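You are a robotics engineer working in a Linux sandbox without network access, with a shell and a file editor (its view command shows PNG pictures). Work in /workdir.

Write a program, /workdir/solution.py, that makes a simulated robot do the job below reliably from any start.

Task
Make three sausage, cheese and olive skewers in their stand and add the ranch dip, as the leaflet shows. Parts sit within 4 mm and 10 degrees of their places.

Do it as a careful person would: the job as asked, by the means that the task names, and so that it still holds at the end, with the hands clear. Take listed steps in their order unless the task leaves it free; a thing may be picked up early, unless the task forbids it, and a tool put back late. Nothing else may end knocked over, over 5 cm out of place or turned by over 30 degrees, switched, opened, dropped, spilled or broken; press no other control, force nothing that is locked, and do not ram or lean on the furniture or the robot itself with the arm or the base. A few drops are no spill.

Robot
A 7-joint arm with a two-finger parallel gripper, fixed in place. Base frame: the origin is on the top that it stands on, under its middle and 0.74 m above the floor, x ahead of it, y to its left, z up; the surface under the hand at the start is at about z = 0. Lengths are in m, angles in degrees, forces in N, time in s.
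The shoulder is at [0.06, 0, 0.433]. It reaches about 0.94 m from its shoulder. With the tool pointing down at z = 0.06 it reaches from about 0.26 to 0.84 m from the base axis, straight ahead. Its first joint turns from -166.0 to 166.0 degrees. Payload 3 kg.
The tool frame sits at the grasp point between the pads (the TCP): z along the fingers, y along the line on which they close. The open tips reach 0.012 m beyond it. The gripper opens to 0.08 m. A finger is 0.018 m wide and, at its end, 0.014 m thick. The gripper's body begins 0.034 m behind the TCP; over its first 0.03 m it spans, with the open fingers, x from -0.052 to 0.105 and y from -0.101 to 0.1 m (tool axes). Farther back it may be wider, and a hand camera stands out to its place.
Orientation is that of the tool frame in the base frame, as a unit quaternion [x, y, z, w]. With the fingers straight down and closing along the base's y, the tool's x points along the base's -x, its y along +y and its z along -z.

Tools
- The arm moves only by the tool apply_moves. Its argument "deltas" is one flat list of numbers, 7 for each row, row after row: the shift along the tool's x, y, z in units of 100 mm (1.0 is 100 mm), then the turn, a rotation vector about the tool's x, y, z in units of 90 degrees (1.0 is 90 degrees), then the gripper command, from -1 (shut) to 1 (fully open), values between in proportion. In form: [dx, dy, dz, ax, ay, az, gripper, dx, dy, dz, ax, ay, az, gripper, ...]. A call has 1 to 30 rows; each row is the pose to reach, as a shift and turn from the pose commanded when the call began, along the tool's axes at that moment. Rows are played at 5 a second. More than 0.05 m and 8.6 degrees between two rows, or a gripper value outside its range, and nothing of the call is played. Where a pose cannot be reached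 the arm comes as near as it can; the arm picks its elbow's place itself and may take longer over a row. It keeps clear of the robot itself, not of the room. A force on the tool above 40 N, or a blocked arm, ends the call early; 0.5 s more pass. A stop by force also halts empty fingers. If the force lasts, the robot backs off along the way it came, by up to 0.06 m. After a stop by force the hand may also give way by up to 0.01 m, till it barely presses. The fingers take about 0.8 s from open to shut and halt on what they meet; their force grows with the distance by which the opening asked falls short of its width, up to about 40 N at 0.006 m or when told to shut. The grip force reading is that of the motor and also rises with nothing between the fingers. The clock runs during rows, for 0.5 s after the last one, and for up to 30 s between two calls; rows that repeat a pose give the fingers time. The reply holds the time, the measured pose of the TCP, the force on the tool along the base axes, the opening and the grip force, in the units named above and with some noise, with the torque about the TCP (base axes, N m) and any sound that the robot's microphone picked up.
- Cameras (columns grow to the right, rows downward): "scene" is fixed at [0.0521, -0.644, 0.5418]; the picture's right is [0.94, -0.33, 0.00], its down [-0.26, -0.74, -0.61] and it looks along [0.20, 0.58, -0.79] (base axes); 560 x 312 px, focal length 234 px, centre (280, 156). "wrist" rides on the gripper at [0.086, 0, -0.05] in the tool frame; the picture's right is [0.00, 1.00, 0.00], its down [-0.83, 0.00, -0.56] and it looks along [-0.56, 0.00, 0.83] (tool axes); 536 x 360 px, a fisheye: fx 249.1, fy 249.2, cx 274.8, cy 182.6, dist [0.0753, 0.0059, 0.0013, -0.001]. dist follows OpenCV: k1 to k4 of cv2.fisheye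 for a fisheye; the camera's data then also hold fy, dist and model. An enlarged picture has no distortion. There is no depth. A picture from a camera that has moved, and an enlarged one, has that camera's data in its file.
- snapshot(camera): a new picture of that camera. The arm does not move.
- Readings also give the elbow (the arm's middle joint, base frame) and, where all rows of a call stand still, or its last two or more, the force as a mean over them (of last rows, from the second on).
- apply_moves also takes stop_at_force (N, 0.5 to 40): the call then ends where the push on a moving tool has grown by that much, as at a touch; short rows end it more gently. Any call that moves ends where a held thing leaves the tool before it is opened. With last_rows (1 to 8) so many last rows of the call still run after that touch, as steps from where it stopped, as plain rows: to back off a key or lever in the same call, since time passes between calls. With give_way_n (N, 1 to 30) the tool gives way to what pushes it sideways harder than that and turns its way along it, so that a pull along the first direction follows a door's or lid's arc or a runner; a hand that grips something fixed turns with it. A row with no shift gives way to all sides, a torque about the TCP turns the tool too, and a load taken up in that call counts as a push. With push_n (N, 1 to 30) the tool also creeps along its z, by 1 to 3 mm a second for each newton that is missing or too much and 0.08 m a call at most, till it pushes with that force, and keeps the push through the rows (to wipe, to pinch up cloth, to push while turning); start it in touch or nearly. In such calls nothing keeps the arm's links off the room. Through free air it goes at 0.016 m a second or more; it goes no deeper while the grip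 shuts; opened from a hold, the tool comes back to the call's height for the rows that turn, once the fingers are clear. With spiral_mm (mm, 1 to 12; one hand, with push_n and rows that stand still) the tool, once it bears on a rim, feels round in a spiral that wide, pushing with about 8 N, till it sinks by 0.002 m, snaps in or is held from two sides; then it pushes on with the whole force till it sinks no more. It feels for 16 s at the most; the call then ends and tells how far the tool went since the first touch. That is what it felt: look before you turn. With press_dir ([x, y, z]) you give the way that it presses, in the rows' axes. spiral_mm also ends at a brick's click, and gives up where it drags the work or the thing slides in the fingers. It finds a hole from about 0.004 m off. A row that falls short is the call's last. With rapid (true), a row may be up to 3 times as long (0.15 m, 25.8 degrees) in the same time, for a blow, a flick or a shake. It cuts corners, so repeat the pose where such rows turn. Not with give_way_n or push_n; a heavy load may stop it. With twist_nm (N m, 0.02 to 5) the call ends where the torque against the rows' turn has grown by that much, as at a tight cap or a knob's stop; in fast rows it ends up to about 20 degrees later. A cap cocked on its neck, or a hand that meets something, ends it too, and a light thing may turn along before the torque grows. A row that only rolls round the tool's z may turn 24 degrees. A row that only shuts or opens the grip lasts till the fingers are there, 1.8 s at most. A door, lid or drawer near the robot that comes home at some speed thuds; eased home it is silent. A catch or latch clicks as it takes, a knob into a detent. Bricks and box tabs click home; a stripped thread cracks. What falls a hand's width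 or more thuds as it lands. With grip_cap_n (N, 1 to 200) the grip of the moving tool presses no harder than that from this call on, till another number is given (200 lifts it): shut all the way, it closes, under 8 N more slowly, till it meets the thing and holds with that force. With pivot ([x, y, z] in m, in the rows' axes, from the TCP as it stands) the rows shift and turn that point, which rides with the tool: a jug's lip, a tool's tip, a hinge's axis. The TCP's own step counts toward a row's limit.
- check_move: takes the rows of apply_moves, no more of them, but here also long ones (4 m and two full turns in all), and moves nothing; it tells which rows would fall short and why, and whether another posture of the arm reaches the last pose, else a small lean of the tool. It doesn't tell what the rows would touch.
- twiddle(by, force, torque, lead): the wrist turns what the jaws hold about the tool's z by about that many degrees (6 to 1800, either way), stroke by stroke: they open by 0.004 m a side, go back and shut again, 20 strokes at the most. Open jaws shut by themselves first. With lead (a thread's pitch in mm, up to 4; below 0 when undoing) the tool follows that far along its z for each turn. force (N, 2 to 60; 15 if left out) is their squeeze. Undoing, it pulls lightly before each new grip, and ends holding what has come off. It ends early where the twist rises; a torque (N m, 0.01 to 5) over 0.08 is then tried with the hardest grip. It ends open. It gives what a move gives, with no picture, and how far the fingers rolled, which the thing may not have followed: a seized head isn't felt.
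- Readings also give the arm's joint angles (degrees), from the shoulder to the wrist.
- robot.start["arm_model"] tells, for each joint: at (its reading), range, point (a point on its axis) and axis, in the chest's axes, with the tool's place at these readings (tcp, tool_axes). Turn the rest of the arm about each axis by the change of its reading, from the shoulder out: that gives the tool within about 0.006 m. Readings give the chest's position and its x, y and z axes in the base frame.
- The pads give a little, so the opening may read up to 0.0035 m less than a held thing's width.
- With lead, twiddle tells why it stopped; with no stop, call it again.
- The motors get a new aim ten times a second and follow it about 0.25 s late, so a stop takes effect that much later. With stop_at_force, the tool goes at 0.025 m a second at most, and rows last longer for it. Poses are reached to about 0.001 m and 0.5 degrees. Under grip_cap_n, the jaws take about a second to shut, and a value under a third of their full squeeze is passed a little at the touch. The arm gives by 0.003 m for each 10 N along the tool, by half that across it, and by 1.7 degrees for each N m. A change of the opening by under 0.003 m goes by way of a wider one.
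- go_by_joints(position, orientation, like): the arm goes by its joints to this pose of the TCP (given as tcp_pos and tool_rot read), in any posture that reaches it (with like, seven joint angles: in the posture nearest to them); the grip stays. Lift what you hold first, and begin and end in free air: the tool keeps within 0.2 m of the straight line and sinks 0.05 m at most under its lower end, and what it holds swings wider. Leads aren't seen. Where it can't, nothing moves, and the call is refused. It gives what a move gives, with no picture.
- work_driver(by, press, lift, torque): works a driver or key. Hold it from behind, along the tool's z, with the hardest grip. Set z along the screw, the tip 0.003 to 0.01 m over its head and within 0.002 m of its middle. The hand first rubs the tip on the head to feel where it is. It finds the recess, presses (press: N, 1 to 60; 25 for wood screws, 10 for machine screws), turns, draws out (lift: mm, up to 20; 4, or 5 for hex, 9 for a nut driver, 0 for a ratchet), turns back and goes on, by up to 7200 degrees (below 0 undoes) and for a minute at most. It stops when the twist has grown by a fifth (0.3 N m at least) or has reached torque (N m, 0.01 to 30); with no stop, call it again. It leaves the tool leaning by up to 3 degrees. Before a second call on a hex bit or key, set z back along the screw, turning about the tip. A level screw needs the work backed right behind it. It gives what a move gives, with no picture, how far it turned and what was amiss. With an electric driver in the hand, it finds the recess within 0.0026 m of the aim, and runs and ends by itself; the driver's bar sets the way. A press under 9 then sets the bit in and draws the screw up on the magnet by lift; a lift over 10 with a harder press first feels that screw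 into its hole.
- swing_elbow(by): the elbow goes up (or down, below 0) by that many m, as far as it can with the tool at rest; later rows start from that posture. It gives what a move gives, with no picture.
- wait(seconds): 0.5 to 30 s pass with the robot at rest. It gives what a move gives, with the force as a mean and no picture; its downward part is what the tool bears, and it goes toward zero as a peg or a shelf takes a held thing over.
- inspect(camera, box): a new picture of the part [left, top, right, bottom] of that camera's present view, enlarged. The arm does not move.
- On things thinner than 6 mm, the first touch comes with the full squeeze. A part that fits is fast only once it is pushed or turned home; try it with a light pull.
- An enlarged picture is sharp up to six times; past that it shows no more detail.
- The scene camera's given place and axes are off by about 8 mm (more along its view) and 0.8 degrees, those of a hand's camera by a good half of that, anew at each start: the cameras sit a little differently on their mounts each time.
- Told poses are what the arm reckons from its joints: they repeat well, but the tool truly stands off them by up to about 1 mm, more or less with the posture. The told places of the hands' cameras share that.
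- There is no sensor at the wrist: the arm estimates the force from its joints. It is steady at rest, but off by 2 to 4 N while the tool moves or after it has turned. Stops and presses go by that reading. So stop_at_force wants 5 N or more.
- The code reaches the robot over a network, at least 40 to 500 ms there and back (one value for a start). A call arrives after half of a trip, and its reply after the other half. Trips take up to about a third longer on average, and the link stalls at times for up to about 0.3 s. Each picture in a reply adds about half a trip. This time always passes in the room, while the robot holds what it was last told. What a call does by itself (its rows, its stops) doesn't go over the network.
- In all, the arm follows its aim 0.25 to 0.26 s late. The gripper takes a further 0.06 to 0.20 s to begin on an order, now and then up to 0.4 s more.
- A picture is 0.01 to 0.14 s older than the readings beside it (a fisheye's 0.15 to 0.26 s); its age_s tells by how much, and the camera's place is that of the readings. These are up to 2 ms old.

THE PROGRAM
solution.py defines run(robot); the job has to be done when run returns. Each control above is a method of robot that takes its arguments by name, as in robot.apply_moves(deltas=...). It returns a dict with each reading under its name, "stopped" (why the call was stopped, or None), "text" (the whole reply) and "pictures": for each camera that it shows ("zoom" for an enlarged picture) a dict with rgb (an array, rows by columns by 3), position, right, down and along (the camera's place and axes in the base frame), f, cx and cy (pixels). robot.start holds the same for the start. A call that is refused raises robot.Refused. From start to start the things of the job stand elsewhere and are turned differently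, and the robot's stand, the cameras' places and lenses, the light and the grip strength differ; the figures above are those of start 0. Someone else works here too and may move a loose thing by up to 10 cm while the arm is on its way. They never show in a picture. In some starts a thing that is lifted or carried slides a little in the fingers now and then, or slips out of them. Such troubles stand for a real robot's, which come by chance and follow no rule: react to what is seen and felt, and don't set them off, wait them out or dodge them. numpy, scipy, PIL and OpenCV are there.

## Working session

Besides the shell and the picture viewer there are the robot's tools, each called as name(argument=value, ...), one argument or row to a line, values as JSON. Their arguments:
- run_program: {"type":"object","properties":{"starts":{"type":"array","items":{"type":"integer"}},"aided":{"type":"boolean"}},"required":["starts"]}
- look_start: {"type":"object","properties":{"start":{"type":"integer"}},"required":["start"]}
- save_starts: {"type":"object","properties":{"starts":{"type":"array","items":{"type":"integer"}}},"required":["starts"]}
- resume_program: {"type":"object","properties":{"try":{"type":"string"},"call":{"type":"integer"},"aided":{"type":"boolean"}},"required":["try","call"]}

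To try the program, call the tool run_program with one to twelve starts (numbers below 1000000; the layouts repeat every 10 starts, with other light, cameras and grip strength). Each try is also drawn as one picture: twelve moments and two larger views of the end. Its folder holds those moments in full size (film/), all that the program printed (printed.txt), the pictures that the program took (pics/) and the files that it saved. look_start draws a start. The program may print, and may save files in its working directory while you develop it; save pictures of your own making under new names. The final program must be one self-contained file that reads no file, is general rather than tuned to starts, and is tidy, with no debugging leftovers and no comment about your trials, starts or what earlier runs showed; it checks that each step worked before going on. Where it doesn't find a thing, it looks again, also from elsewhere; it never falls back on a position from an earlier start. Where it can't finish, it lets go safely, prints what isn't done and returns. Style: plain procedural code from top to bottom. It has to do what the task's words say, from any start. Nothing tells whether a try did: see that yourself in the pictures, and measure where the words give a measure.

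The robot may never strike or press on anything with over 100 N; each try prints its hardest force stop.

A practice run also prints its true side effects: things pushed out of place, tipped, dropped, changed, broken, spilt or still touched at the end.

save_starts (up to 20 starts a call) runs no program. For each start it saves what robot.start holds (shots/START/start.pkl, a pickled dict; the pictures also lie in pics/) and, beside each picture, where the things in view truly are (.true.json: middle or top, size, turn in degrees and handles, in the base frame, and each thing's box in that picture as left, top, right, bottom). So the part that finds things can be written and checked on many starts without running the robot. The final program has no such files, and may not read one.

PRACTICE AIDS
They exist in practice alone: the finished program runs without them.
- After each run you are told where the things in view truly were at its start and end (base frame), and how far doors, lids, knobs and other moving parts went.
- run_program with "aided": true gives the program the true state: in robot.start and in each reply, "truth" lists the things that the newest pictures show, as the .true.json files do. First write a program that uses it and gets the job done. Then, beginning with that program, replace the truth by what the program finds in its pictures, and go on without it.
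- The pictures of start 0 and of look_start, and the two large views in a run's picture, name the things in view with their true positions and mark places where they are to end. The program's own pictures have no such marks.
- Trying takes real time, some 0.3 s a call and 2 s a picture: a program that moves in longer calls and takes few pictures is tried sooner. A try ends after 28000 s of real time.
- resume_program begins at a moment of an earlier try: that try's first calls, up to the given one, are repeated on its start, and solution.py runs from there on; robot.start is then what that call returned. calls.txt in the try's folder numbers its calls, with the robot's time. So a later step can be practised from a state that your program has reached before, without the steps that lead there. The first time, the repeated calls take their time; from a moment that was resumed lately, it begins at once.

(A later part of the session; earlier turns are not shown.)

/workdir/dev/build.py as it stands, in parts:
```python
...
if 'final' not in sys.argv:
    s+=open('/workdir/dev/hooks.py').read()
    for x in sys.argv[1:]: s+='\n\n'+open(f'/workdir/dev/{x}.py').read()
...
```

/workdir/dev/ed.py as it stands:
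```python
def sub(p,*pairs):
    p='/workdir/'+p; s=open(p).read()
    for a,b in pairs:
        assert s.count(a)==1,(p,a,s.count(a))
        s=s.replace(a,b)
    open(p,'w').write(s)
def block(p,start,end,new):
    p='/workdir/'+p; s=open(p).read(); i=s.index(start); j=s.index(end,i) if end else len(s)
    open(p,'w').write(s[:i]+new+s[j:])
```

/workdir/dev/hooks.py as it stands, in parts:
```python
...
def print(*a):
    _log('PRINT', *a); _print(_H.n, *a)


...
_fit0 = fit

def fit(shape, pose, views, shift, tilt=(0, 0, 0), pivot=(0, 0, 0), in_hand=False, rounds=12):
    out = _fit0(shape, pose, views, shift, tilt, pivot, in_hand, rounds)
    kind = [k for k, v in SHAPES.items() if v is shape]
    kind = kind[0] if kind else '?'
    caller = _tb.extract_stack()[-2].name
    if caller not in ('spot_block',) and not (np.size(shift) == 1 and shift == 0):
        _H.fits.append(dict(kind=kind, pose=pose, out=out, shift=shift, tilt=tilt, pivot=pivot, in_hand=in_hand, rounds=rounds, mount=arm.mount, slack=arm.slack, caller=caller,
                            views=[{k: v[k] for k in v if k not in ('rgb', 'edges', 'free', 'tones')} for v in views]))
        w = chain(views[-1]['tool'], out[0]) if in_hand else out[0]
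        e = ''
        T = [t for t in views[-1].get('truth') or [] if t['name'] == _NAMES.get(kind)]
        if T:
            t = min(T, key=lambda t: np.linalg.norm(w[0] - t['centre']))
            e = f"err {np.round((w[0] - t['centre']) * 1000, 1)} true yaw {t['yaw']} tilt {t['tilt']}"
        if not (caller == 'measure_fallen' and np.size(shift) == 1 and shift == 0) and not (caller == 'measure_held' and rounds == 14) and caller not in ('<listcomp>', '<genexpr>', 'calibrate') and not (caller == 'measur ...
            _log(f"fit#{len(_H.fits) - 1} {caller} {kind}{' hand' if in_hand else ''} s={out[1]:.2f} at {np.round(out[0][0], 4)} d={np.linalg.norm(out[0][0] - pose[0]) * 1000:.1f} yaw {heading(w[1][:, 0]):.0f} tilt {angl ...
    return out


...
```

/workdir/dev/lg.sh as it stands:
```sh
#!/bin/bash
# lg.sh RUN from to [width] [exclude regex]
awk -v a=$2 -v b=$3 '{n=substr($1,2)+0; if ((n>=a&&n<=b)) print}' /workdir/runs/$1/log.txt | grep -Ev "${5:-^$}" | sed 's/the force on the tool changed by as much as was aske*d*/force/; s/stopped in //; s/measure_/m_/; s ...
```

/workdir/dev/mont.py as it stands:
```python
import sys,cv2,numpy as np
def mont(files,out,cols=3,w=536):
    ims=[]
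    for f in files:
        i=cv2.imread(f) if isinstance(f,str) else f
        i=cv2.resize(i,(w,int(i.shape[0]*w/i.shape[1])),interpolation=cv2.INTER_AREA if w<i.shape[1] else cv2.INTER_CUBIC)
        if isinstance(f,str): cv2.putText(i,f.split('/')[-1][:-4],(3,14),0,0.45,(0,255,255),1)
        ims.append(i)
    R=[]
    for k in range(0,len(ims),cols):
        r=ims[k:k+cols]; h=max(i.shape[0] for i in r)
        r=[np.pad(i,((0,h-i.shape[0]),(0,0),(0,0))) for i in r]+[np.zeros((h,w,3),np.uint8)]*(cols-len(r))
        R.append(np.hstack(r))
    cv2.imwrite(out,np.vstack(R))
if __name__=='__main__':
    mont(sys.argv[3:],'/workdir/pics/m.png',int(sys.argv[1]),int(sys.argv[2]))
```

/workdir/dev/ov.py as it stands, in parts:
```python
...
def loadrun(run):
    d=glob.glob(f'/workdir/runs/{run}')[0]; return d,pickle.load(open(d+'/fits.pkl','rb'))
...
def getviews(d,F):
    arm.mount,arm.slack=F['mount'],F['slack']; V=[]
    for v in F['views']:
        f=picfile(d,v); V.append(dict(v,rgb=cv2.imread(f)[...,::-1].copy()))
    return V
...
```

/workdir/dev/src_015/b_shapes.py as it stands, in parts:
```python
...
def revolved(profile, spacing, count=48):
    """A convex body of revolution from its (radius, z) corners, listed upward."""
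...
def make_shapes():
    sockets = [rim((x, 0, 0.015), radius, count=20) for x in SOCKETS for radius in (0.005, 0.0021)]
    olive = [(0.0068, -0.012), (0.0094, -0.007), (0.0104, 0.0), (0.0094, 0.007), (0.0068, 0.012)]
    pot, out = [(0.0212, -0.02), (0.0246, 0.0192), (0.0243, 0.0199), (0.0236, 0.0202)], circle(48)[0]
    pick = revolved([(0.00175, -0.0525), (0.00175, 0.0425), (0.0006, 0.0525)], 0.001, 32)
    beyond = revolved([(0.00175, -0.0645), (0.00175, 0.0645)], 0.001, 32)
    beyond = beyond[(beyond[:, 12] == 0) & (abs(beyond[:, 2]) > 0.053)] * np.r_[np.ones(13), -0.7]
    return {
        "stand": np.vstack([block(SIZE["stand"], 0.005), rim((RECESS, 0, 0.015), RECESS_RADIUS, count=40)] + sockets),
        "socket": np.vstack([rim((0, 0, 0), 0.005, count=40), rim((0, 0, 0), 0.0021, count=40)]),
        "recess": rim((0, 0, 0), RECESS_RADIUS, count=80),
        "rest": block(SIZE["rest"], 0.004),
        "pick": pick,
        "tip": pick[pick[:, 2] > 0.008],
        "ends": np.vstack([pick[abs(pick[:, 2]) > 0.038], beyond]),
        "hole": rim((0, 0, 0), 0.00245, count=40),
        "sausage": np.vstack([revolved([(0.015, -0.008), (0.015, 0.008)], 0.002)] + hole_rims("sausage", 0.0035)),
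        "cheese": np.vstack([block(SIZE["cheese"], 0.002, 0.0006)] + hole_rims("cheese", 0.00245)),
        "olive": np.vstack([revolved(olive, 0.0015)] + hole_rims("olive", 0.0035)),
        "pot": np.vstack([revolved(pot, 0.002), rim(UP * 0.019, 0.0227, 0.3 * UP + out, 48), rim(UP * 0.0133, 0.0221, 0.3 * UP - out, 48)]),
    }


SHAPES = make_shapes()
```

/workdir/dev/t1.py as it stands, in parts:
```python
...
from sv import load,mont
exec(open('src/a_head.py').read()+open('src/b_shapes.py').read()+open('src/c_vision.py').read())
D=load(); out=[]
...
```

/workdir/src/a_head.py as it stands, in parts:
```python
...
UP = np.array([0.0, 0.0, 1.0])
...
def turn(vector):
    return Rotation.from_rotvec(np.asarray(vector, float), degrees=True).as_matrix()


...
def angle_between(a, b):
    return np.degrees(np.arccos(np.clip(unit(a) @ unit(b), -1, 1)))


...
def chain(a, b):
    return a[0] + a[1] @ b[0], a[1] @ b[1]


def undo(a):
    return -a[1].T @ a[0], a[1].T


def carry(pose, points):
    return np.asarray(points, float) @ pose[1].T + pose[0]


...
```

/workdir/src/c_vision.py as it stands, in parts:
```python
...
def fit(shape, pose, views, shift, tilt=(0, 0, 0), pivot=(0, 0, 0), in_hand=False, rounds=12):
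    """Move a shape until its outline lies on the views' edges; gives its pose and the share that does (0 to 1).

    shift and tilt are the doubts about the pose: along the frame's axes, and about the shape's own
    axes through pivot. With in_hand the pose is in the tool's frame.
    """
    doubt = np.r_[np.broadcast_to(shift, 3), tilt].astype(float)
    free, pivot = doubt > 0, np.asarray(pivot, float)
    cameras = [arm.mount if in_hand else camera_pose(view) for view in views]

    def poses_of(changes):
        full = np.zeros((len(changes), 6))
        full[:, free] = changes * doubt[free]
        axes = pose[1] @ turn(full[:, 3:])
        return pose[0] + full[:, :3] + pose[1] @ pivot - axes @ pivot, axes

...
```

View /workdir/pics/m.png

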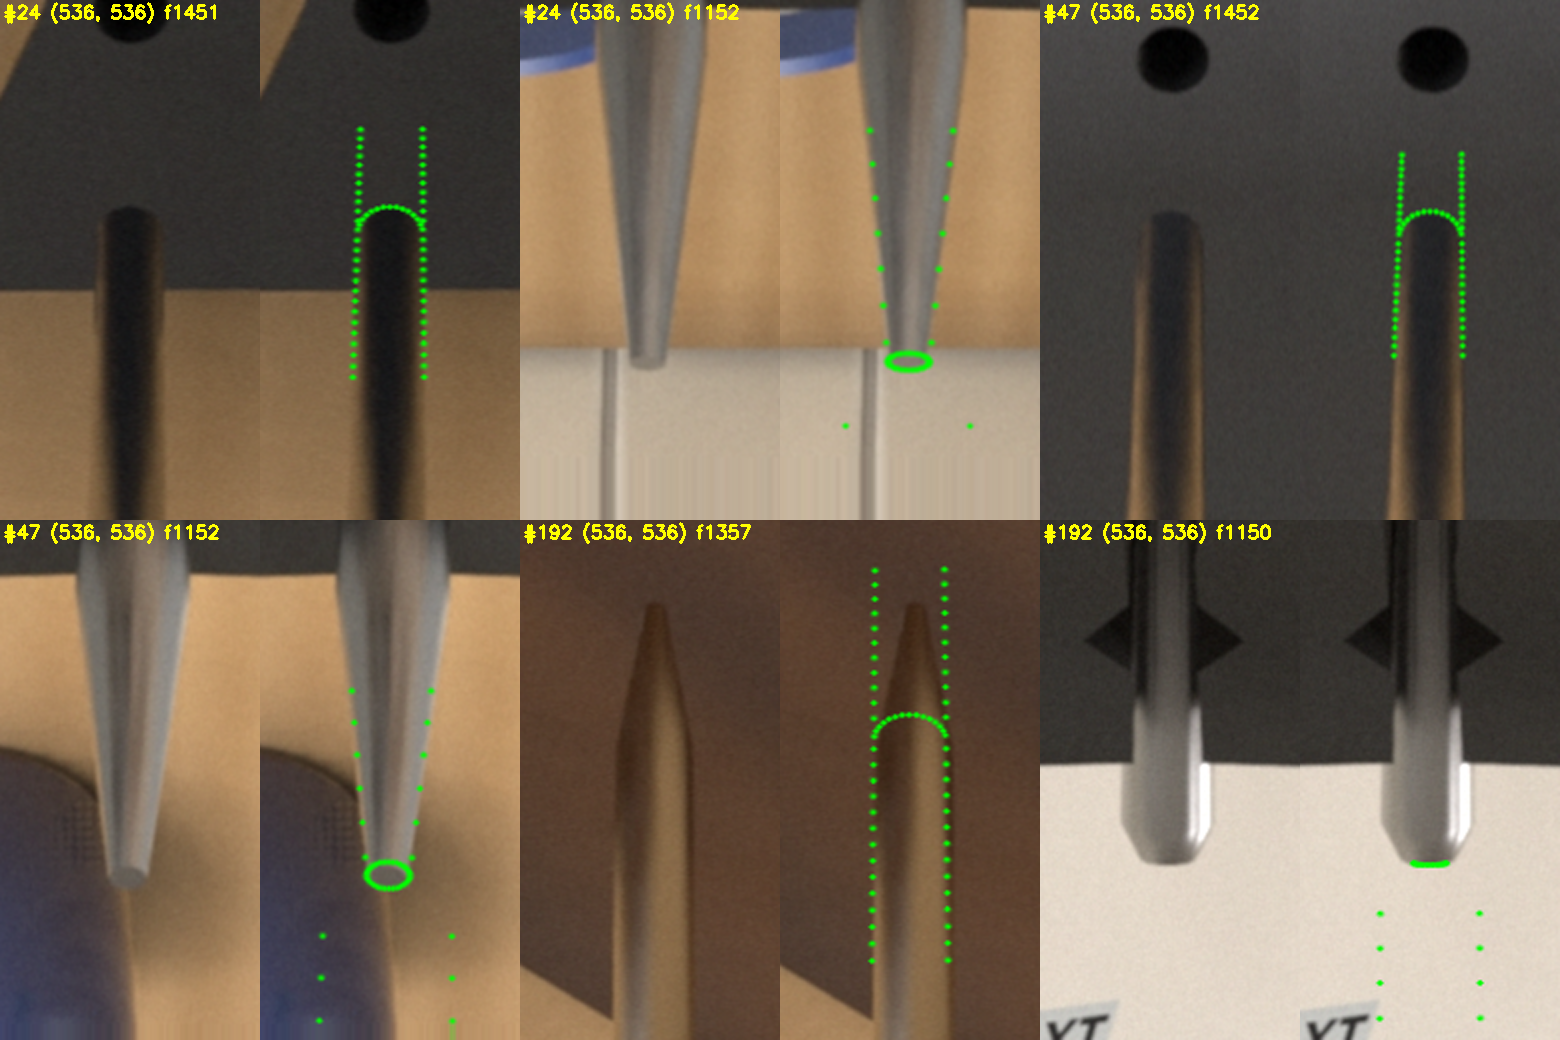

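```bash
cd /workdir && dev/lg.sh 017_start9 200 520 190 'settle|m_block|m_opening|m_fallen|m_again|m_foot|FOOT' | head -60
```

```text
201 fit#107 fit_pick tip s=0.34 at [ 0.1427 -0.27 0.0575] d=0.0 t 2.1 err [-0.3 -0. -0.5] tilt 2
201 fit#108 m_again tip s=0.58 at [ 0.1421 -0.2694 0.0575] d=0.8 t 2.1 err [-0.9 0.6 -0.5] tilt 2
206 fit#115 m_held ends hand s=0.50 at [-0.0051 -0.0001 0.0331] d=0.1 t 0.1 err [-0.7 -0.4 -1.1] tilt 1
206 TOOK pick [-72.678, 0.282, 0.136, -2.138, 9.917, -0.07] [-73.6, 8.4, 1.0, 168.5, 1.1, 13.0, 1.1] 0.0028
209 INJECTED DROP pick [ 0.046 -0.389 0.141]
210 PRINT Trouble: the pick left the fingers.
222 SPOT FALLEN [ 0.114 -0.406 0.004] 0.84
222 fit#116 m_fallen pick s=0.60 at [ 0.1148 -0.406 0.0009] d=2.7 t 91.6 err [-1.2 -0. -1.1] tilt 90
229 fit#117 m_fallen pick s=0.52 at [ 0.1142 -0.4064 0.0006] d=0.8 t 91.3 err [-1.8 -0.4 -1.4] tilt 90
229 fit#118 m_fallen ends s=0.36 at [ 1.151e-01 -4.064e-01 -1.000e-04] d=1.1 t 91.1 err [-0.9 -0.4 -2.1] tilt 90
229 fit#119 m_fallen ends s=0.33 at [ 1.135e-01 -4.048e-01 -3.000e-04] d=1.0 t 88.5 err [-2.5 1.2 -2.3] tilt 90
229 fit#120 m_fallen pick s=0.45 at [ 1.146e-01 -4.069e-01 4.000e-04] d=0.8 t 91.2 err [-1.4 -0.9 -1.6] tilt 90
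229 FALLEN GRASPS [ 0.115 -0.407 0. ] axis [ 0.6 -0.8 -0.02] 23 [[111.534, 0.0, -0.06], [111.534, 0.0, -0.045]]
233 fit#121 m_again pick s=0.45 at [ 0.1147 -0.4071 0.0006] d=0.3 t 91.2 err [-1.3 -1.1 -1.4] tilt 90
233 fit#122 m_again pick s=0.47 at [ 0.1149 -0.407 0.0006] d=0.2 t 91.2 err [-1.1 -1. -1.4] tilt 90
234 stop: row 16: force [0.0978, -0.3832, 0.0124] F [1.0, 0.3, 3.1] gap 0.0179
238 fit#129 m_held ends hand s=0.35 at [0.0291 0.0002 0.0148] d=2.1 t 96.2 err [-0.9 0.5 -4.1] tilt 90
238 TOOK pick [-84.397, 0.385, 0.058, 195.905, 0.095, -0.064] [-106.7, 35.2, 9.0, 143.3, -70.9, 5.4, -139.9] 0.0021
244 LET GO pick [ 0.1222 -0.3013 0.0228] tcp z 0.0206
245 SET DOWN [-86.115, 0.313, 0.088, -78.497, 29.553, 0.256]
257 SPOT FALLEN [ 0.115 -0.303 0.02 ] 0.91
257 fit#130 m_fallen pick s=0.62 at [ 0.1157 -0.3022 0.0188] d=1.6 t 112.7 err [-1.3 -0.2 -2.2] tilt 68
265 fit#131 m_fallen pick s=0.57 at [ 0.1156 -0.3023 0.0184] d=0.5 t 112.1 err [-1.4 -0.3 -2.6] tilt 68
265 fit#132 m_fallen ends s=0.37 at [ 0.1183 -0.3011 0.0192] d=0.6 t 111.7 err [ 1.3 0.9 -1.8] tilt 68
265 fit#133 m_fallen ends s=0.47 at [ 0.1182 -0.3019 0.0202] d=0.8 t 68.7 err [ 1.2 0.1 -0.8] tilt 68
265 fit#134 m_fallen pick s=0.51 at [ 0.1182 -0.3018 0.02 ] d=0.2 t 68.7 err [ 1.2 0.2 -1. ] tilt 68
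265 FALLEN GRASPS [ 0.118 -0.302 0.02 ] axis [0.9 0.25 0.36] 40 [[15.658, 35.0, 0.002], [15.658, 25.0, 0.002]]
268 fit#135 m_again pick s=0.50 at [ 0.1182 -0.3017 0.0198] d=0.3 t 68.9 err [ 1.2 0.3 -1.2] tilt 68
268 fit#136 m_again pick s=0.55 at [ 0.1192 -0.3015 0.0198] d=1.0 t 68.9 err [ 2.2 0.5 -1.2] tilt 68
269 stop: row 16: force [0.1508, -0.2922, 0.0401] F [0.6, -1.7, 0.1] gap 0.0131
273 fit#143 m_held ends hand s=0.30 at [ 0.0181 -0.0001 0.0412] d=0.0 t 67.7 err [-1.4 0. -4.1] tilt 69
273 TOOK pick [-72.656, 0.306, 0.085, 88.288, 34.99, 0.108] [-24.2, 30.1, -34.7, 155.3, -58.0, 19.6, -14.3] 0.0023
276 fit#144 m_block stand s=0.57 at [-0.011 -0.3897 0.015 ] d=0.9 t 0.0 err [-2. -0.7 0. ] tilt 0
276 OVER [-0.03 0. ] [-98.472, 0.417, 0.152, 66.476, -32.453, -0.248] [-132.7, 18.9, 29.7, 147.6, 76.6, 22.3, -146.7]
277 fit#145 m_opening socket s=0.77 at [ 0.0034 -0.4156 0.03 ] d=0.7 t 0.0 
279 fit#152 m_held ends hand s=0.27 at [0.0181 0.0002 0.0412] d=0.1 t 0.7 err [ 1.7 -1.4 -3.1] tilt 1
283 stop: row 8: force [-0.0027, -0.4133, 0.1238] F [-0.6, 1.3, 1.5] gap 0.0025
286 fit#153 m_foot ends s=0.27 at [-4.000e-04 -4.135e-01 1.079e-01] d=4.7 t 0.8 err [-2.4 1.5 -0.1] tilt 1
286 fit#154 m_foot ends s=0.27 at [-4.000e-04 -4.135e-01 1.079e-01] d=0.0 t 0.8 err [-2.4 1.5 -0.1] tilt 1
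290 stop: row 22: force [0.0015, -0.4153, 0.1018] F [1.0, 0.3, 1.3] gap 0.0025
291 LET GO pick [ 0.0031 -0.4158 0.0605] tcp z 0.1018
293 fit#156 fit_pick tip s=0.55 at [ 0.0032 -0.4167 0.0605] d=0.0 t 0.9 err [-2.8 0.3 -0.5] tilt 2
304 check: would fall short: row 11, 12, 13, 14, 15, 16, 17, 18, 19, 20, 21, 22, 23, 24, 25, 26, 27 (row 11: the arm would meet the robot's body; short by 0.002 m and 4.0 [35.9, 13.2, 72.5, 
305 check: would fall short: row 4 (row 4: the arm would meet the robot's body; short by 0.015 m and 9.0 degrees; another posture of the arm reaches the last pose) [35.9, 13.2, 72.5, 161.1, 
309 SPOT FALLEN [0.221 0.066 0.028] 0.94
309 fit#157 m_fallen pick s=0.48 at [0.2218 0.0685 0.0261] d=3.0 t 70.7 err [215.8 485.5 -34.9] tilt 2
316 fit#158 m_fallen pick s=0.36 at [0.2219 0.0688 0.0259] d=0.4 t 70.7 
316 fit#159 m_fallen ends s=0.11 at [0.2176 0.0876 0.0327] d=0.4 t 71.0 
316 fit#160 m_fallen ends s=0.11 at [0.2181 0.085 0.0318] d=0.2 t 109.0 
316 fit#161 m_fallen pick s=0.10 at [0.2177 0.0876 0.0327] d=0.1 t 71.0 
317 check: would fall short: row 19, 21, 22, 23, 24, 25, 26, 27 (row 19: the arm would meet the robot's body; short by 0.01 m and 1.0 degrees; no clear posture reaches the [-106.8, -30.1, 13
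318 check: would fall short: row 20, 21, 22, 23, 24, 25, 26, 27 (row 20: the arm would meet the robot's body; short by 0.039 m and 4.0 degrees; no clear posture reaches th [-106.8, -30.1, 13
319 check: would fall short: row 21, 22, 23, 24 (row 21: the arm would meet the robot's body; short by 0.014 m and 2.0 degrees; no clear posture reaches the last pose from [-106.8, -30.1, 13
320 check: would fall short: row 20, 21, 22, 23, 24, 25, 26, 27 (row 20: the arm would meet the robot's body; short by 0.032 m and 3.0 degrees; no clear posture reaches th [-106.8, -30.1, 13
321 check: would fall short: row 19, 20, 21, 22, 23, 24, 25, 26, 27 (row 19: the arm would meet the robot's body; short by 0.015 m and 2.0 degrees; no clear posture reache [-106.8, -30.1, 13
322 check: would fall short: row 20, 21, 22, 23, 24, 25, 26, 27, 28 (row 20: the arm would meet the robot's body; short by 0.036 m and 3.0 degrees; no clear posture reache [-106.8, -30.1, 13
323 check: would fall short: row 20, 21, 22, 23, 24, 25 (row 20: the arm would meet the robot's body; short by 0.012 m and 2.0 degrees; no clear posture reaches the last p [-106.8, -30.1, 13
324 check: would fall short: row 20, 23, 24, 25, 26, 27, 28 (row 20: the arm would meet the robot's body; short by 0.03 m and 3.0 degrees; no clear posture reaches the las [-106.8, -30.1, 13
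325 check: would fall short: row 19, 21, 22, 23, 24, 25, 26, 27 (row 19: the arm would meet the robot's body; short by 0.014 m and 2.0 degrees; no clear posture reaches th [-106.8, -30.1, 13
326 check: would fall short: row 20, 21, 22, 23, 24, 25, 26, 27, 28 (row 20: the arm would meet the robot's body; short by 0.036 m and 4.0 degrees; no clear posture reache [-106.8, -30.1, 13
```

```bash
cd /workdir && dev/lg.sh 017_start0 40 145 170 'm_block|m_fallen|m_again' | head -70
```

```text
40 fit#14 fit_pick tip s=0.43 at [ 0.1658 -0.3273 0.0575] d=0.1 t 2.3 err [-0.2 0.7 -0.5] tilt 2
40 GRASPS pick [ 0.166 -0.327 0.057] 40 [[427.733, -10.0, 0.0], [442.733, -10.0, 0.0]]
43 fit#16 fit_pick tip s=0.45 at [ 0.1657 -0.3269 0.0575] d=0.1 t 2.3 err [-0.3 1.1 -0.5] tilt 2
43 fit#17 m_again tip s=0.58 at [ 0.165 -0.3287 0.0575] d=2.0 t 2.3 err [-1. -0.7 -0.5] tilt 2
48 fit#24 m_held ends hand s=0.45 at [0.0046 0.0005 0.0341] d=0.0 t 1.8 err [-0.6 0.1 -0.4] tilt 1
48 TOOK pick [-72.26, 0.347, 0.136, 140.136, -10.123, -0.172] [-48.0, 14.7, -19.6, 156.7, 37.0, 20.5, -171.3] 0.0028
51 INJECTED DROP pick [ 0.372 -0.387 0.142]
52 PRINT Trouble: the pick left the fingers.
53 BY JOINTS [-61. 25. 9. 138. 16. 14. -81.] [-60.6, 24.8, 9.1, 138.1, 15.7, 14.5, -80.5] [ 0.371 -0.387 0.142]
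56 fit#26 fit_pick tip s=0.28 at [ 0.365 -0.3924 0.0602] d=0.1 t 6.4 err [-22. 1.6 28.2] tilt 90
59 fit#27 m_block rest s=0.66 at [ 0.1617 -0.2874 0.0125] d=0.7 t 0.0 err [-0.3 0.6 -0.5] tilt 0
60 fit#29 fit_pick tip s=0.62 at [ 0.1599 -0.2875 0.0575] d=0.0 t 2.3 err [-0.1 0.5 -0.5] tilt 2
60 GRASPS pick [ 0.16 -0.288 0.057] 40 [[427.618, -10.0, 0.0], [442.618, -10.0, 0.0]]
63 fit#31 fit_pick tip s=0.46 at [ 0.1597 -0.2867 0.0575] d=0.1 t 2.2 err [-0.3 1.3 -0.5] tilt 2
63 fit#32 m_again tip s=0.48 at [ 0.1593 -0.2875 0.0575] d=0.9 t 2.2 err [-0.7 0.5 -0.5] tilt 2
68 fit#39 m_held ends hand s=0.45 at [0.0063 0.0003 0.0316] d=0.1 t 6.7 err [-1.3 -1.1 10.5] tilt 1
68 TOOK pick [-70.819, 0.306, 0.136, 138.412, -9.961, 0.237] [-82.6, 10.4, 12.3, 165.0, 19.6, 13.1, -157.4] 0.0025
71 INJECTED DROP pick [ 0.22 -0.341 0.14 ]
72 PRINT Trouble: the pick left the fingers.
86 SPOT FALLEN [ 0.183 -0.394 0.002] 0.82
86 fit#40 m_fallen pick s=0.56 at [ 1.832e-01 -3.943e-01 1.000e-04] d=1.9 t 90.8 err [-1.8 0.7 -1.9] tilt 90
92 fit#41 m_fallen pick s=0.54 at [ 0.1837 -0.3943 -0.001 ] d=1.2 t 90.3 err [-1.3 0.7 -3. ] tilt 90
92 fit#42 m_fallen ends s=0.40 at [ 0.1835 -0.3952 -0.001 ] d=0.1 t 89.7 err [-1.5 -0.2 -3. ] tilt 90
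92 fit#43 m_fallen ends s=0.47 at [ 0.184 -0.3942 -0.0013] d=0.4 t 89.8 err [-1. 0.8 -3.3] tilt 90
92 fit#44 m_fallen pick s=0.57 at [ 0.1839 -0.3942 -0.0014] d=0.1 t 89.7 err [-1.1 0.8 -3.4] tilt 90
92 FALLEN GRASPS [ 0.184 -0.394 -0.001] axis [0.14 0.99 0.01] 0 []
92 PRINT Trouble: there is no room to grasp the pick.
94 BY JOINTS [-86. 18. 13. 151. 27. 13. 63.] [-84.3, 18.3, 12.0, 150.6, 28.2, 13.1, 62.0] [ 0.181 -0.392 0.138]
106 SPOT FALLEN [ 0.184 -0.397 0.002] 0.81
106 fit#45 m_fallen pick s=0.57 at [ 0.1837 -0.3943 0.0007] d=2.8 t 90.0 err [-1.3 0.7 -1.3] tilt 90
113 fit#46 m_fallen pick s=0.55 at [ 0.1838 -0.3942 -0.0012] d=1.8 t 90.0 err [-1.2 0.8 -3.2] tilt 90
113 fit#47 m_fallen ends s=0.43 at [ 0.184 -0.3942 -0.0015] d=0.3 t 89.9 err [-1. 0.8 -3.5] tilt 90
113 fit#48 m_fallen ends s=0.40 at [ 0.1835 -0.3952 -0.0012] d=0.2 t 89.5 err [-1.5 -0.2 -3.2] tilt 90
113 fit#49 m_fallen pick s=0.55 at [ 0.184 -0.3942 -0.0015] d=0.1 t 89.8 err [-1. 0.8 -3.5] tilt 90
113 FALLEN GRASPS [ 0.184 -0.394 -0.002] axis [0.14 0.99 0. ] 0 []
113 PRINT Trouble: there is no room to grasp the pick.
115 BY JOINTS [-64. 19. -7. 148. -18. 20. -42.] [-63.4, 18.7, -8.2, 147.5, -17.5, 20.1, -41.8] [ 0.185 -0.397 0.138]
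118 fit#50 m_block rest s=0.74 at [ 0.1609 -0.2865 0.0125] d=1.2 t 0.0 err [-0.1 0.5 -0.5] tilt 0
119 fit#52 fit_pick tip s=0.61 at [ 0.154 -0.2489 0.0574] d=0.0 t 3.1 err [-0. 1.1 0.4] tilt 3
119 GRASPS pick [ 0.154 -0.249 0.057] 40 [[442.602, -10.0, 0.0], [412.602, -20.0, 0.0]]
122 fit#54 fit_pick tip s=0.35 at [ 0.1538 -0.2477 0.0575] d=0.0 t 2.4 err [-0.2 2.3 0.5] tilt 3
122 fit#55 m_again tip s=0.29 at [ 0.1538 -0.2474 0.0575] d=0.3 t 2.4 err [-0.2 2.6 0.5] tilt 3
127 fit#62 m_held ends hand s=0.38 at [0.0066 0.0006 0.0335] d=0.1 t 6.6 err [0. 1.5 7.8] tilt 1
127 TOOK pick [-69.126, 0.266, 0.136, 151.807, -9.995, 0.07] [-110.7, 9.1, 34.4, 171.6, -9.0, 10.3, -149.8] 0.0025
130 fit#63 m_block stand s=0.64 at [ 0.334 -0.387 0.015] d=1.2 t 0.0 err [-1. 1. 0.] tilt 0
130 OVER [-0.085 0. ] [-47.171, 0.525, 0.142, 49.438, -16.902, -0.337] [-71.3, 29.2, 23.2, 136.4, 21.1, 6.4, -74.9]
131 fit#64 m_opening socket s=0.79 at [ 0.4192 -0.3833 0.03 ] d=0.4 t 0.0 
133 fit#71 m_held ends hand s=0.42 at [0.0065 0.0004 0.0331] d=0.0 t 0.3 err [-0.6 0.6 7.8] tilt 8
134 stop: row 8: force [0.4157, -0.3831, 0.1235] F [1.0, -1.2, -0.1] gap 0.0025
137 fit#72 m_foot ends s=0.25 at [ 0.4236 -0.3832 0.1073] d=4.2 t 2.4 err [4.6 0.8 0.3] tilt 8
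137 fit#73 m_foot ends s=0.25 at [ 0.4236 -0.3832 0.1073] d=0.0 t 2.5 err [4.6 0.8 0.3] tilt 8
137 FOOT [0.0181 0.001 0.0923]
141 settle miss [0.1 0.3 1. ]
142 stop: row 14: force [0.4136, -0.3831, 0.1131] F [-1.6, 3.3, 0.5] gap 0.0025
143 LET GO pick [ 0.4197 -0.3834 0.0718] tcp z 0.1143
145 fit#75 fit_pick tip s=0.57 at [ 0.4177 -0.3813 0.0605] d=0.0 t 2.2 err [-1.3 0.7 -0.5] tilt 2
```

```bash
cd /workdir && python3 - <<'E'
import sys; sys.path.insert(0,'dev')
from ed import *
sub('src/b_shapes.py',
('''    pick = revolved([(0.00175, -0.0525), (0.00175, 0.0425), (0.0006, 0.0525)], 0.001, 32)
    beyond = revolved([(0.00175, -0.0645), (0.00175, 0.0645)], 0.001, 32)
    beyond = beyond[(beyond[:, 12] == 0) & (abs(beyond[:, 2]) > 0.053)] * np.r_[np.ones(13), -0.7]
''','''    pick = revolved([(0.00105, -0.0525), (0.00175, -0.051), (0.00175, 0.0445), (0.0005, 0.0525)], 0.001, 32)
    beyond = np.vstack([revolved([(radius, low), (radius, high)], 0.001, 32) for radius, low, high in
                        ((0.00175, 0.049, 0.061), (0.00175, -0.061, -0.053), (0.001, -0.059, -0.053))])
    beyond = beyond[beyond[:, 12] == 0] * np.r_[np.ones(13), -0.7]
'''),
('pick[abs(pick[:, 2]) > 0.038]','pick[abs(pick[:, 2]) > 0.04]'))
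sub('src/c_vision.py',
('''in_hand=False, rounds=12):''','''in_hand=False, rounds=12, frame=np.eye(3)):'''),
('''    shift and tilt are the doubts about the pose: along the frame's axes, and about the shape's own
    axes through pivot. With in_hand the pose is in the tool's frame.''','''    shift and tilt are the doubts about the pose: along the axes of frame, and about the shape's own
    axes through pivot. With in_hand the pose is in the tool's frame.'''),
('return pose[0] + full[:, :3] + pose[1] @ pivot','return pose[0] + full[:, :3] @ frame.T + pose[1] @ pivot'))
sub('dev/hooks.py',
('in_hand=False, rounds=12):\n    out = _fit0(shape, pose, views, shift, tilt, pivot, in_hand, rounds)','in_hand=False, rounds=12, frame=np.eye(3)):\n    out = _fit0(shape, pose, views, shift, tilt, pivot, in_hand, rounds, frame)'))
E
cat > dev/t14.py <<'E'
import sys,time; sys.path.insert(0,'/workdir/dev')
from ov import *
def reverse(pose): return chain(pose,(np.zeros(3),turn([0,180,0])))
out=[]
for run in sys.argv[1:]:
    d,P=loadrun(run); seen=set()
    for k,F in enumerate(P['fits']):
        if F['kind']=='ends' and F['in_hand'] and F['views'][0]['call'] not in seen:
            seen.add(F['views'][0]['call'])
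            V=getviews(d,F); held=F['pose']; t0=time.time()
            for v,z in zip(V,(-0.0525,0.0525)):
                e=carry(held,UP*z)
                if e[0]>0 or e[2]<0: v['free']=np.ones(v['rgb'].shape[:2],np.float32)
            res=[]
            for start in (held,reverse(held)):
                fits=[fit(SHAPES['ends'],s,V,(0.0004,0.0005,0.003),(0.7,2,0),carry(undo(s),UP*0.003),True,14,s[1]) for by in (-0.006,0,0.006,0.012,0.018) for s in [(start[0]-by*held[1][:,2],start[1])]]
                res.append(max(fits,key=lambda f:f[1]))
            pose,s=max(res,key=lambda f:f[1])
            w=chain(V[-1]['tool'],pose); T=min([t for t in V[-1]['truth'] if t['name']=='steel pick'] or [dict(centre=np.zeros(3),tilt=-1)],key=lambda t:np.linalg.norm(w[0]-t['centre']))
            print(run[4:],k,f"{res[0][1]:.2f} {res[1][1]:.2f} tilt {angle_between(w[1][:,2],UP):.1f}/{T['tilt']} err",np.round((w[0]-T['centre'])*1000,1),'slide',round((pose[0]-held[0])@held[1][:,2]*1000,1),'turn',round(min(a:=angle_between(pose[1][:,2],held[1][:,2]),180-a),1),f"{time.time()-t0:.1f}s")
E
python3 dev/t14.py 017_start0 017_start4 017_start9
```

```text
start0 18 0.51 0.30 tilt 1.3/1 err [-0.6 -0.1 -0.5] slide -0.4 turn 0.3 2.5s
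start0 33 0.48 0.31 tilt 0.3/1 err [-1.   0.4 -0.9] slide -10.6 turn 1.0 1.7s
start0 56 0.45 0.29 tilt 0.9/1 err [ 0.1  2.6 -1.7] slide -10.3 turn 2.2 2.2s
start0 65 0.47 0.36 tilt 4.8/8 err [ 3.5  1.  -2.7] slide -10.1 turn 4.6 1.8s
start4 18 0.51 0.26 tilt 0.1/0 err [ 0.7  0.  -0.6] slide -0.4 turn 0.3 2.2s
start4 41 0.56 0.25 tilt 0.2/0 err [-0.2 -1.  -0.6] slide -0.6 turn 0.1 1.7s
start4 50 0.60 0.25 tilt 0.3/0 err [-0.7 -1.5  0.1] slide 0.1 turn 0.4 2.2s
start4 65 0.64 0.26 tilt 0.2/1 err [ 0.  -0.6 -0.4] slide -0.8 turn 0.7 1.7s
start4 84 0.23 0.22 tilt 66.1/67 err [ 1.2 -0.9 -2.1] slide 0.2 turn 0.2 1.7s
start4 97 0.48 0.25 tilt 64.3/64 err [ 0.2 -1.2  0.2] slide -1.3 turn 1.4 1.8s
start4 106 0.34 0.29 tilt 1.0/0 err [-0.2 -1.4  0.1] slide 0.3 turn 1.1 2.3s
start4 124 0.24 0.14 tilt 90.3/90 err [-0.2 -0.8 -1. ] slide -0.1 turn 0.8 0.9s
start4 137 0.13 0.22 tilt 77.0/68 err [ 4.6 -1.2 -6.8] slide -1.2 turn 4.2 1.0s
start4 150 0.29 0.45 tilt 115.8/116 err [ 0.4 -0.6 -0.5] slide -0.6 turn 1.4 2.3s
start4 164 0.13 0.29 tilt 114.1/114 err [-0.7 -0.7  0.2] slide 1.3 turn 0.9 1.1s
start4 177 0.38 0.44 tilt 110.2/111 err [ 0.3 -0.9 -0.5] slide -1.0 turn 2.3 1.7s
start4 186 0.31 0.44 tilt 174.4/174 err [-0.2 -1.5 -0.7] slide 0.3 turn 5.6 1.6s
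start4 211 0.29 0.38 tilt 177.6/179 err [ 2.2  1.7 -3.1] slide -2.2 turn 2.6 2.0s
start4 219 0.28 0.39 tilt 177.5/179 err [ 2.2  1.7 -3.1] slide -2.2 turn 2.7 1.6s
start4 227 0.29 0.39 tilt 176.6/179 err [  6.9   3.6 -11.9] slide -11.3 turn 3.3 2.0s
start4 257 0.25 0.46 tilt 114.1/114 err [ 0.  -0.6 -0.3] slide -1.6 turn 1.6 1.7s
start4 266 0.27 0.40 tilt 176.5/176 err [-1.6 -1.2 -0.9] slide -2.3 turn 3.6 1.8s
start4 274 0.25 0.39 tilt 175.9/176 err [-0.4 -1.5 -0.5] slide -2.1 turn 4.1 1.6s
start9 18 0.51 0.24 tilt 0.1/0 err [-0.8 -0.6 -0.6] slide -1.0 turn 0.3 2.1s
start9 37 0.30 0.22 tilt 70.8/70 err [-1.  -0.8 -2.4] slide -3.9 turn 1.9 0.9s
start9 46 0.21 0.23 tilt 177.3/16 err [  3.2  -1.8 -32.6] slide -24.8 turn 2.6 1.3s
start9 54 0.19 0.24 tilt 178.5/16 err [  4.   -2.2 -32. ] slide -24.1 turn 1.4 1.4s
start9 62 0.19 0.25 tilt 176.9/16 err [  2.9  -0.7 -31.5] slide -23.4 turn 2.8 1.7s
start9 85 0.62 0.29 tilt 0.2/0 err [-0.6 -0.4 -1.8] slide -0.9 turn 0.9 1.7s
start9 94 0.59 0.26 tilt 0.7/1 err [-0.5 -0.2 -1. ] slide -0.1 turn 0.5 2.2s
start9 109 0.61 0.31 tilt 0.6/1 err [-0.8 -0.3 -1.3] slide -0.7 turn 0.5 1.7s
start9 123 0.32 0.14 tilt 92.3/90 err [-0.2  0.3 -1.8] slide 0.1 turn 1.0 1.5s
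start9 137 0.47 0.32 tilt 70.5/69 err [ 0.2  0.3 -1.6] slide -3.8 turn 1.6 1.6s
start9 146 0.47 0.32 tilt 2.8/1 err [ 0.2 -0.9 -0.8] slide 2.4 turn 2.6 2.0s
```

```bash
cd /workdir && dev/lg.sh 017_start9 70 125 150 'm_block|m_opening' | head -32; python3 dev/ov.py 017_start9 6 260 37 46; cp pics/m.png pics/m1.png;  python3 dev/ov.py 017_start4 6 260 84 124 137; python3 dev/mont.py 1 1560 pics/m1.png pics/m.png
```

```text
72 SPOT FALLEN [ 0.097 -0.448 0.019] 0.87
72 fit#30 m_fallen pick s=0.60 at [ 0.0986 -0.4465 0.0179] d=2.4 t 68.4 err [-0.4 0.5 -1.1] tilt 70
78 fit#31 m_fallen pick s=0.57 at [ 0.0986 -0.4467 0.0183] d=0.5 t 68.7 err [-0.4 0.3 -0.7] tilt 70
78 fit#32 m_fallen ends s=0.42 at [ 0.0985 -0.4469 0.018 ] d=0.4 t 68.8 err [-0.5 0.1 -1. ] tilt 70
78 fit#33 m_fallen ends s=0.29 at [ 0.0992 -0.4466 0.0185] d=0.6 t 111.4 err [ 0.2 0.4 -0.5] tilt 70
78 fit#34 m_fallen pick s=0.52 at [ 0.0985 -0.4468 0.0183] d=0.4 t 68.8 err [-0.5 0.2 -0.7] tilt 70
78 FALLEN GRASPS [ 0.099 -0.447 0.018] axis [-0.48 -0.8 0.36] 40 [[-120.86, 25.0, -0.045], [59.14, 0.0, -0.06]]
81 fit#35 m_again pick s=0.47 at [ 0.0985 -0.4467 0.0184] d=0.1 t 68.9 err [-0.5 0.3 -0.6] tilt 70
81 fit#36 m_again pick s=0.38 at [ 0.0985 -0.4467 0.0184] d=0.1 t 68.9 err [-0.5 0.3 -0.6] tilt 70
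86 fit#43 m_held ends hand s=0.27 at [-0.006 -0.0001 0.0022] d=0.1 t 54.2 err [ 0.7 1.9 -9.1] tilt 70
86 TOOK pick [-84.191, 0.439, 0.059, -36.756, 25.194, 0.063] [-91.9, 37.6, 4.2, 128.0, 18.0, 37.3, 16.3] 0.0025
89 fit#44 m_block stand s=0.61 at [-0.0106 -0.3902 0.015 ] d=0.6 t 0.0 err [-1.6 -1.2 0. ] tilt 0
89 OVER [-0.085 0. ] [-94.465, 0.464, 0.107, 77.531, -29.024, -0.729] [-157.4, 46.3, 45.6, 141.5, -17.4, 9.4, -86.3]
90 fit#45 m_opening socket s=0.78 at [ 0.0294 -0.4645 0.03 ] d=0.7 t 0.0 
92 PRINT Trouble: the pick could not be made out in the fingers.
94 BY JOINTS [-121. 23. 22. 140. 56. 25. -137.] [-118.9, 23.2, 20.2, 139.6, 57.0, 25.2, -137.3] [ 0.024 -0.463 0.147]
97 fit#52 m_block stand s=0.62 at [-0.0109 -0.3899 0.015 ] d=0.4 t 0.0 err [-1.9 -0.9 0. ] tilt 0
97 OVER [-0.085 0. ] [-94.616, 0.464, 0.106, 77.791, -29.027, -0.758] [-119.4, 30.6, 20.8, 136.6, 60.2, 21.3, -142.8]
98 fit#53 m_opening socket s=0.77 at [ 0.029 -0.4642 0.03 ] d=0.6 t 0.0 
100 PRINT Trouble: the pick could not be made out in the fingers.
104 fit#60 m_block stand s=0.63 at [-0.0106 -0.39 0.015 ] d=0.9 t 0.0 err [-1.6 -1. 0. ] tilt 0
104 OVER [-0.085 0. ] [-94.588, 0.464, 0.106, 77.764, -28.848, -0.307] [-118.4, 30.4, 19.9, 136.5, 59.6, 21.8, -141.8]
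105 fit#61 m_opening socket s=0.78 at [ 0.0293 -0.4644 0.03 ] d=0.7 t 0.0 
107 PRINT Trouble: the pick could not be made out in the fingers.
113 LET GO pick [-0.0169 -0.2737 0.0267] tcp z 0.0318
114 SET DOWN [-106.718, 0.289, 0.098, -44.529, 32.644, -0.148]
115 BY JOINTS [-121. 22. 7. 153. 29. 35. 9.] [-117.8, 22.1, 4.4, 152.9, 30.6, 36.0, 8.2] [-0.023 -0.277 0.098]
```

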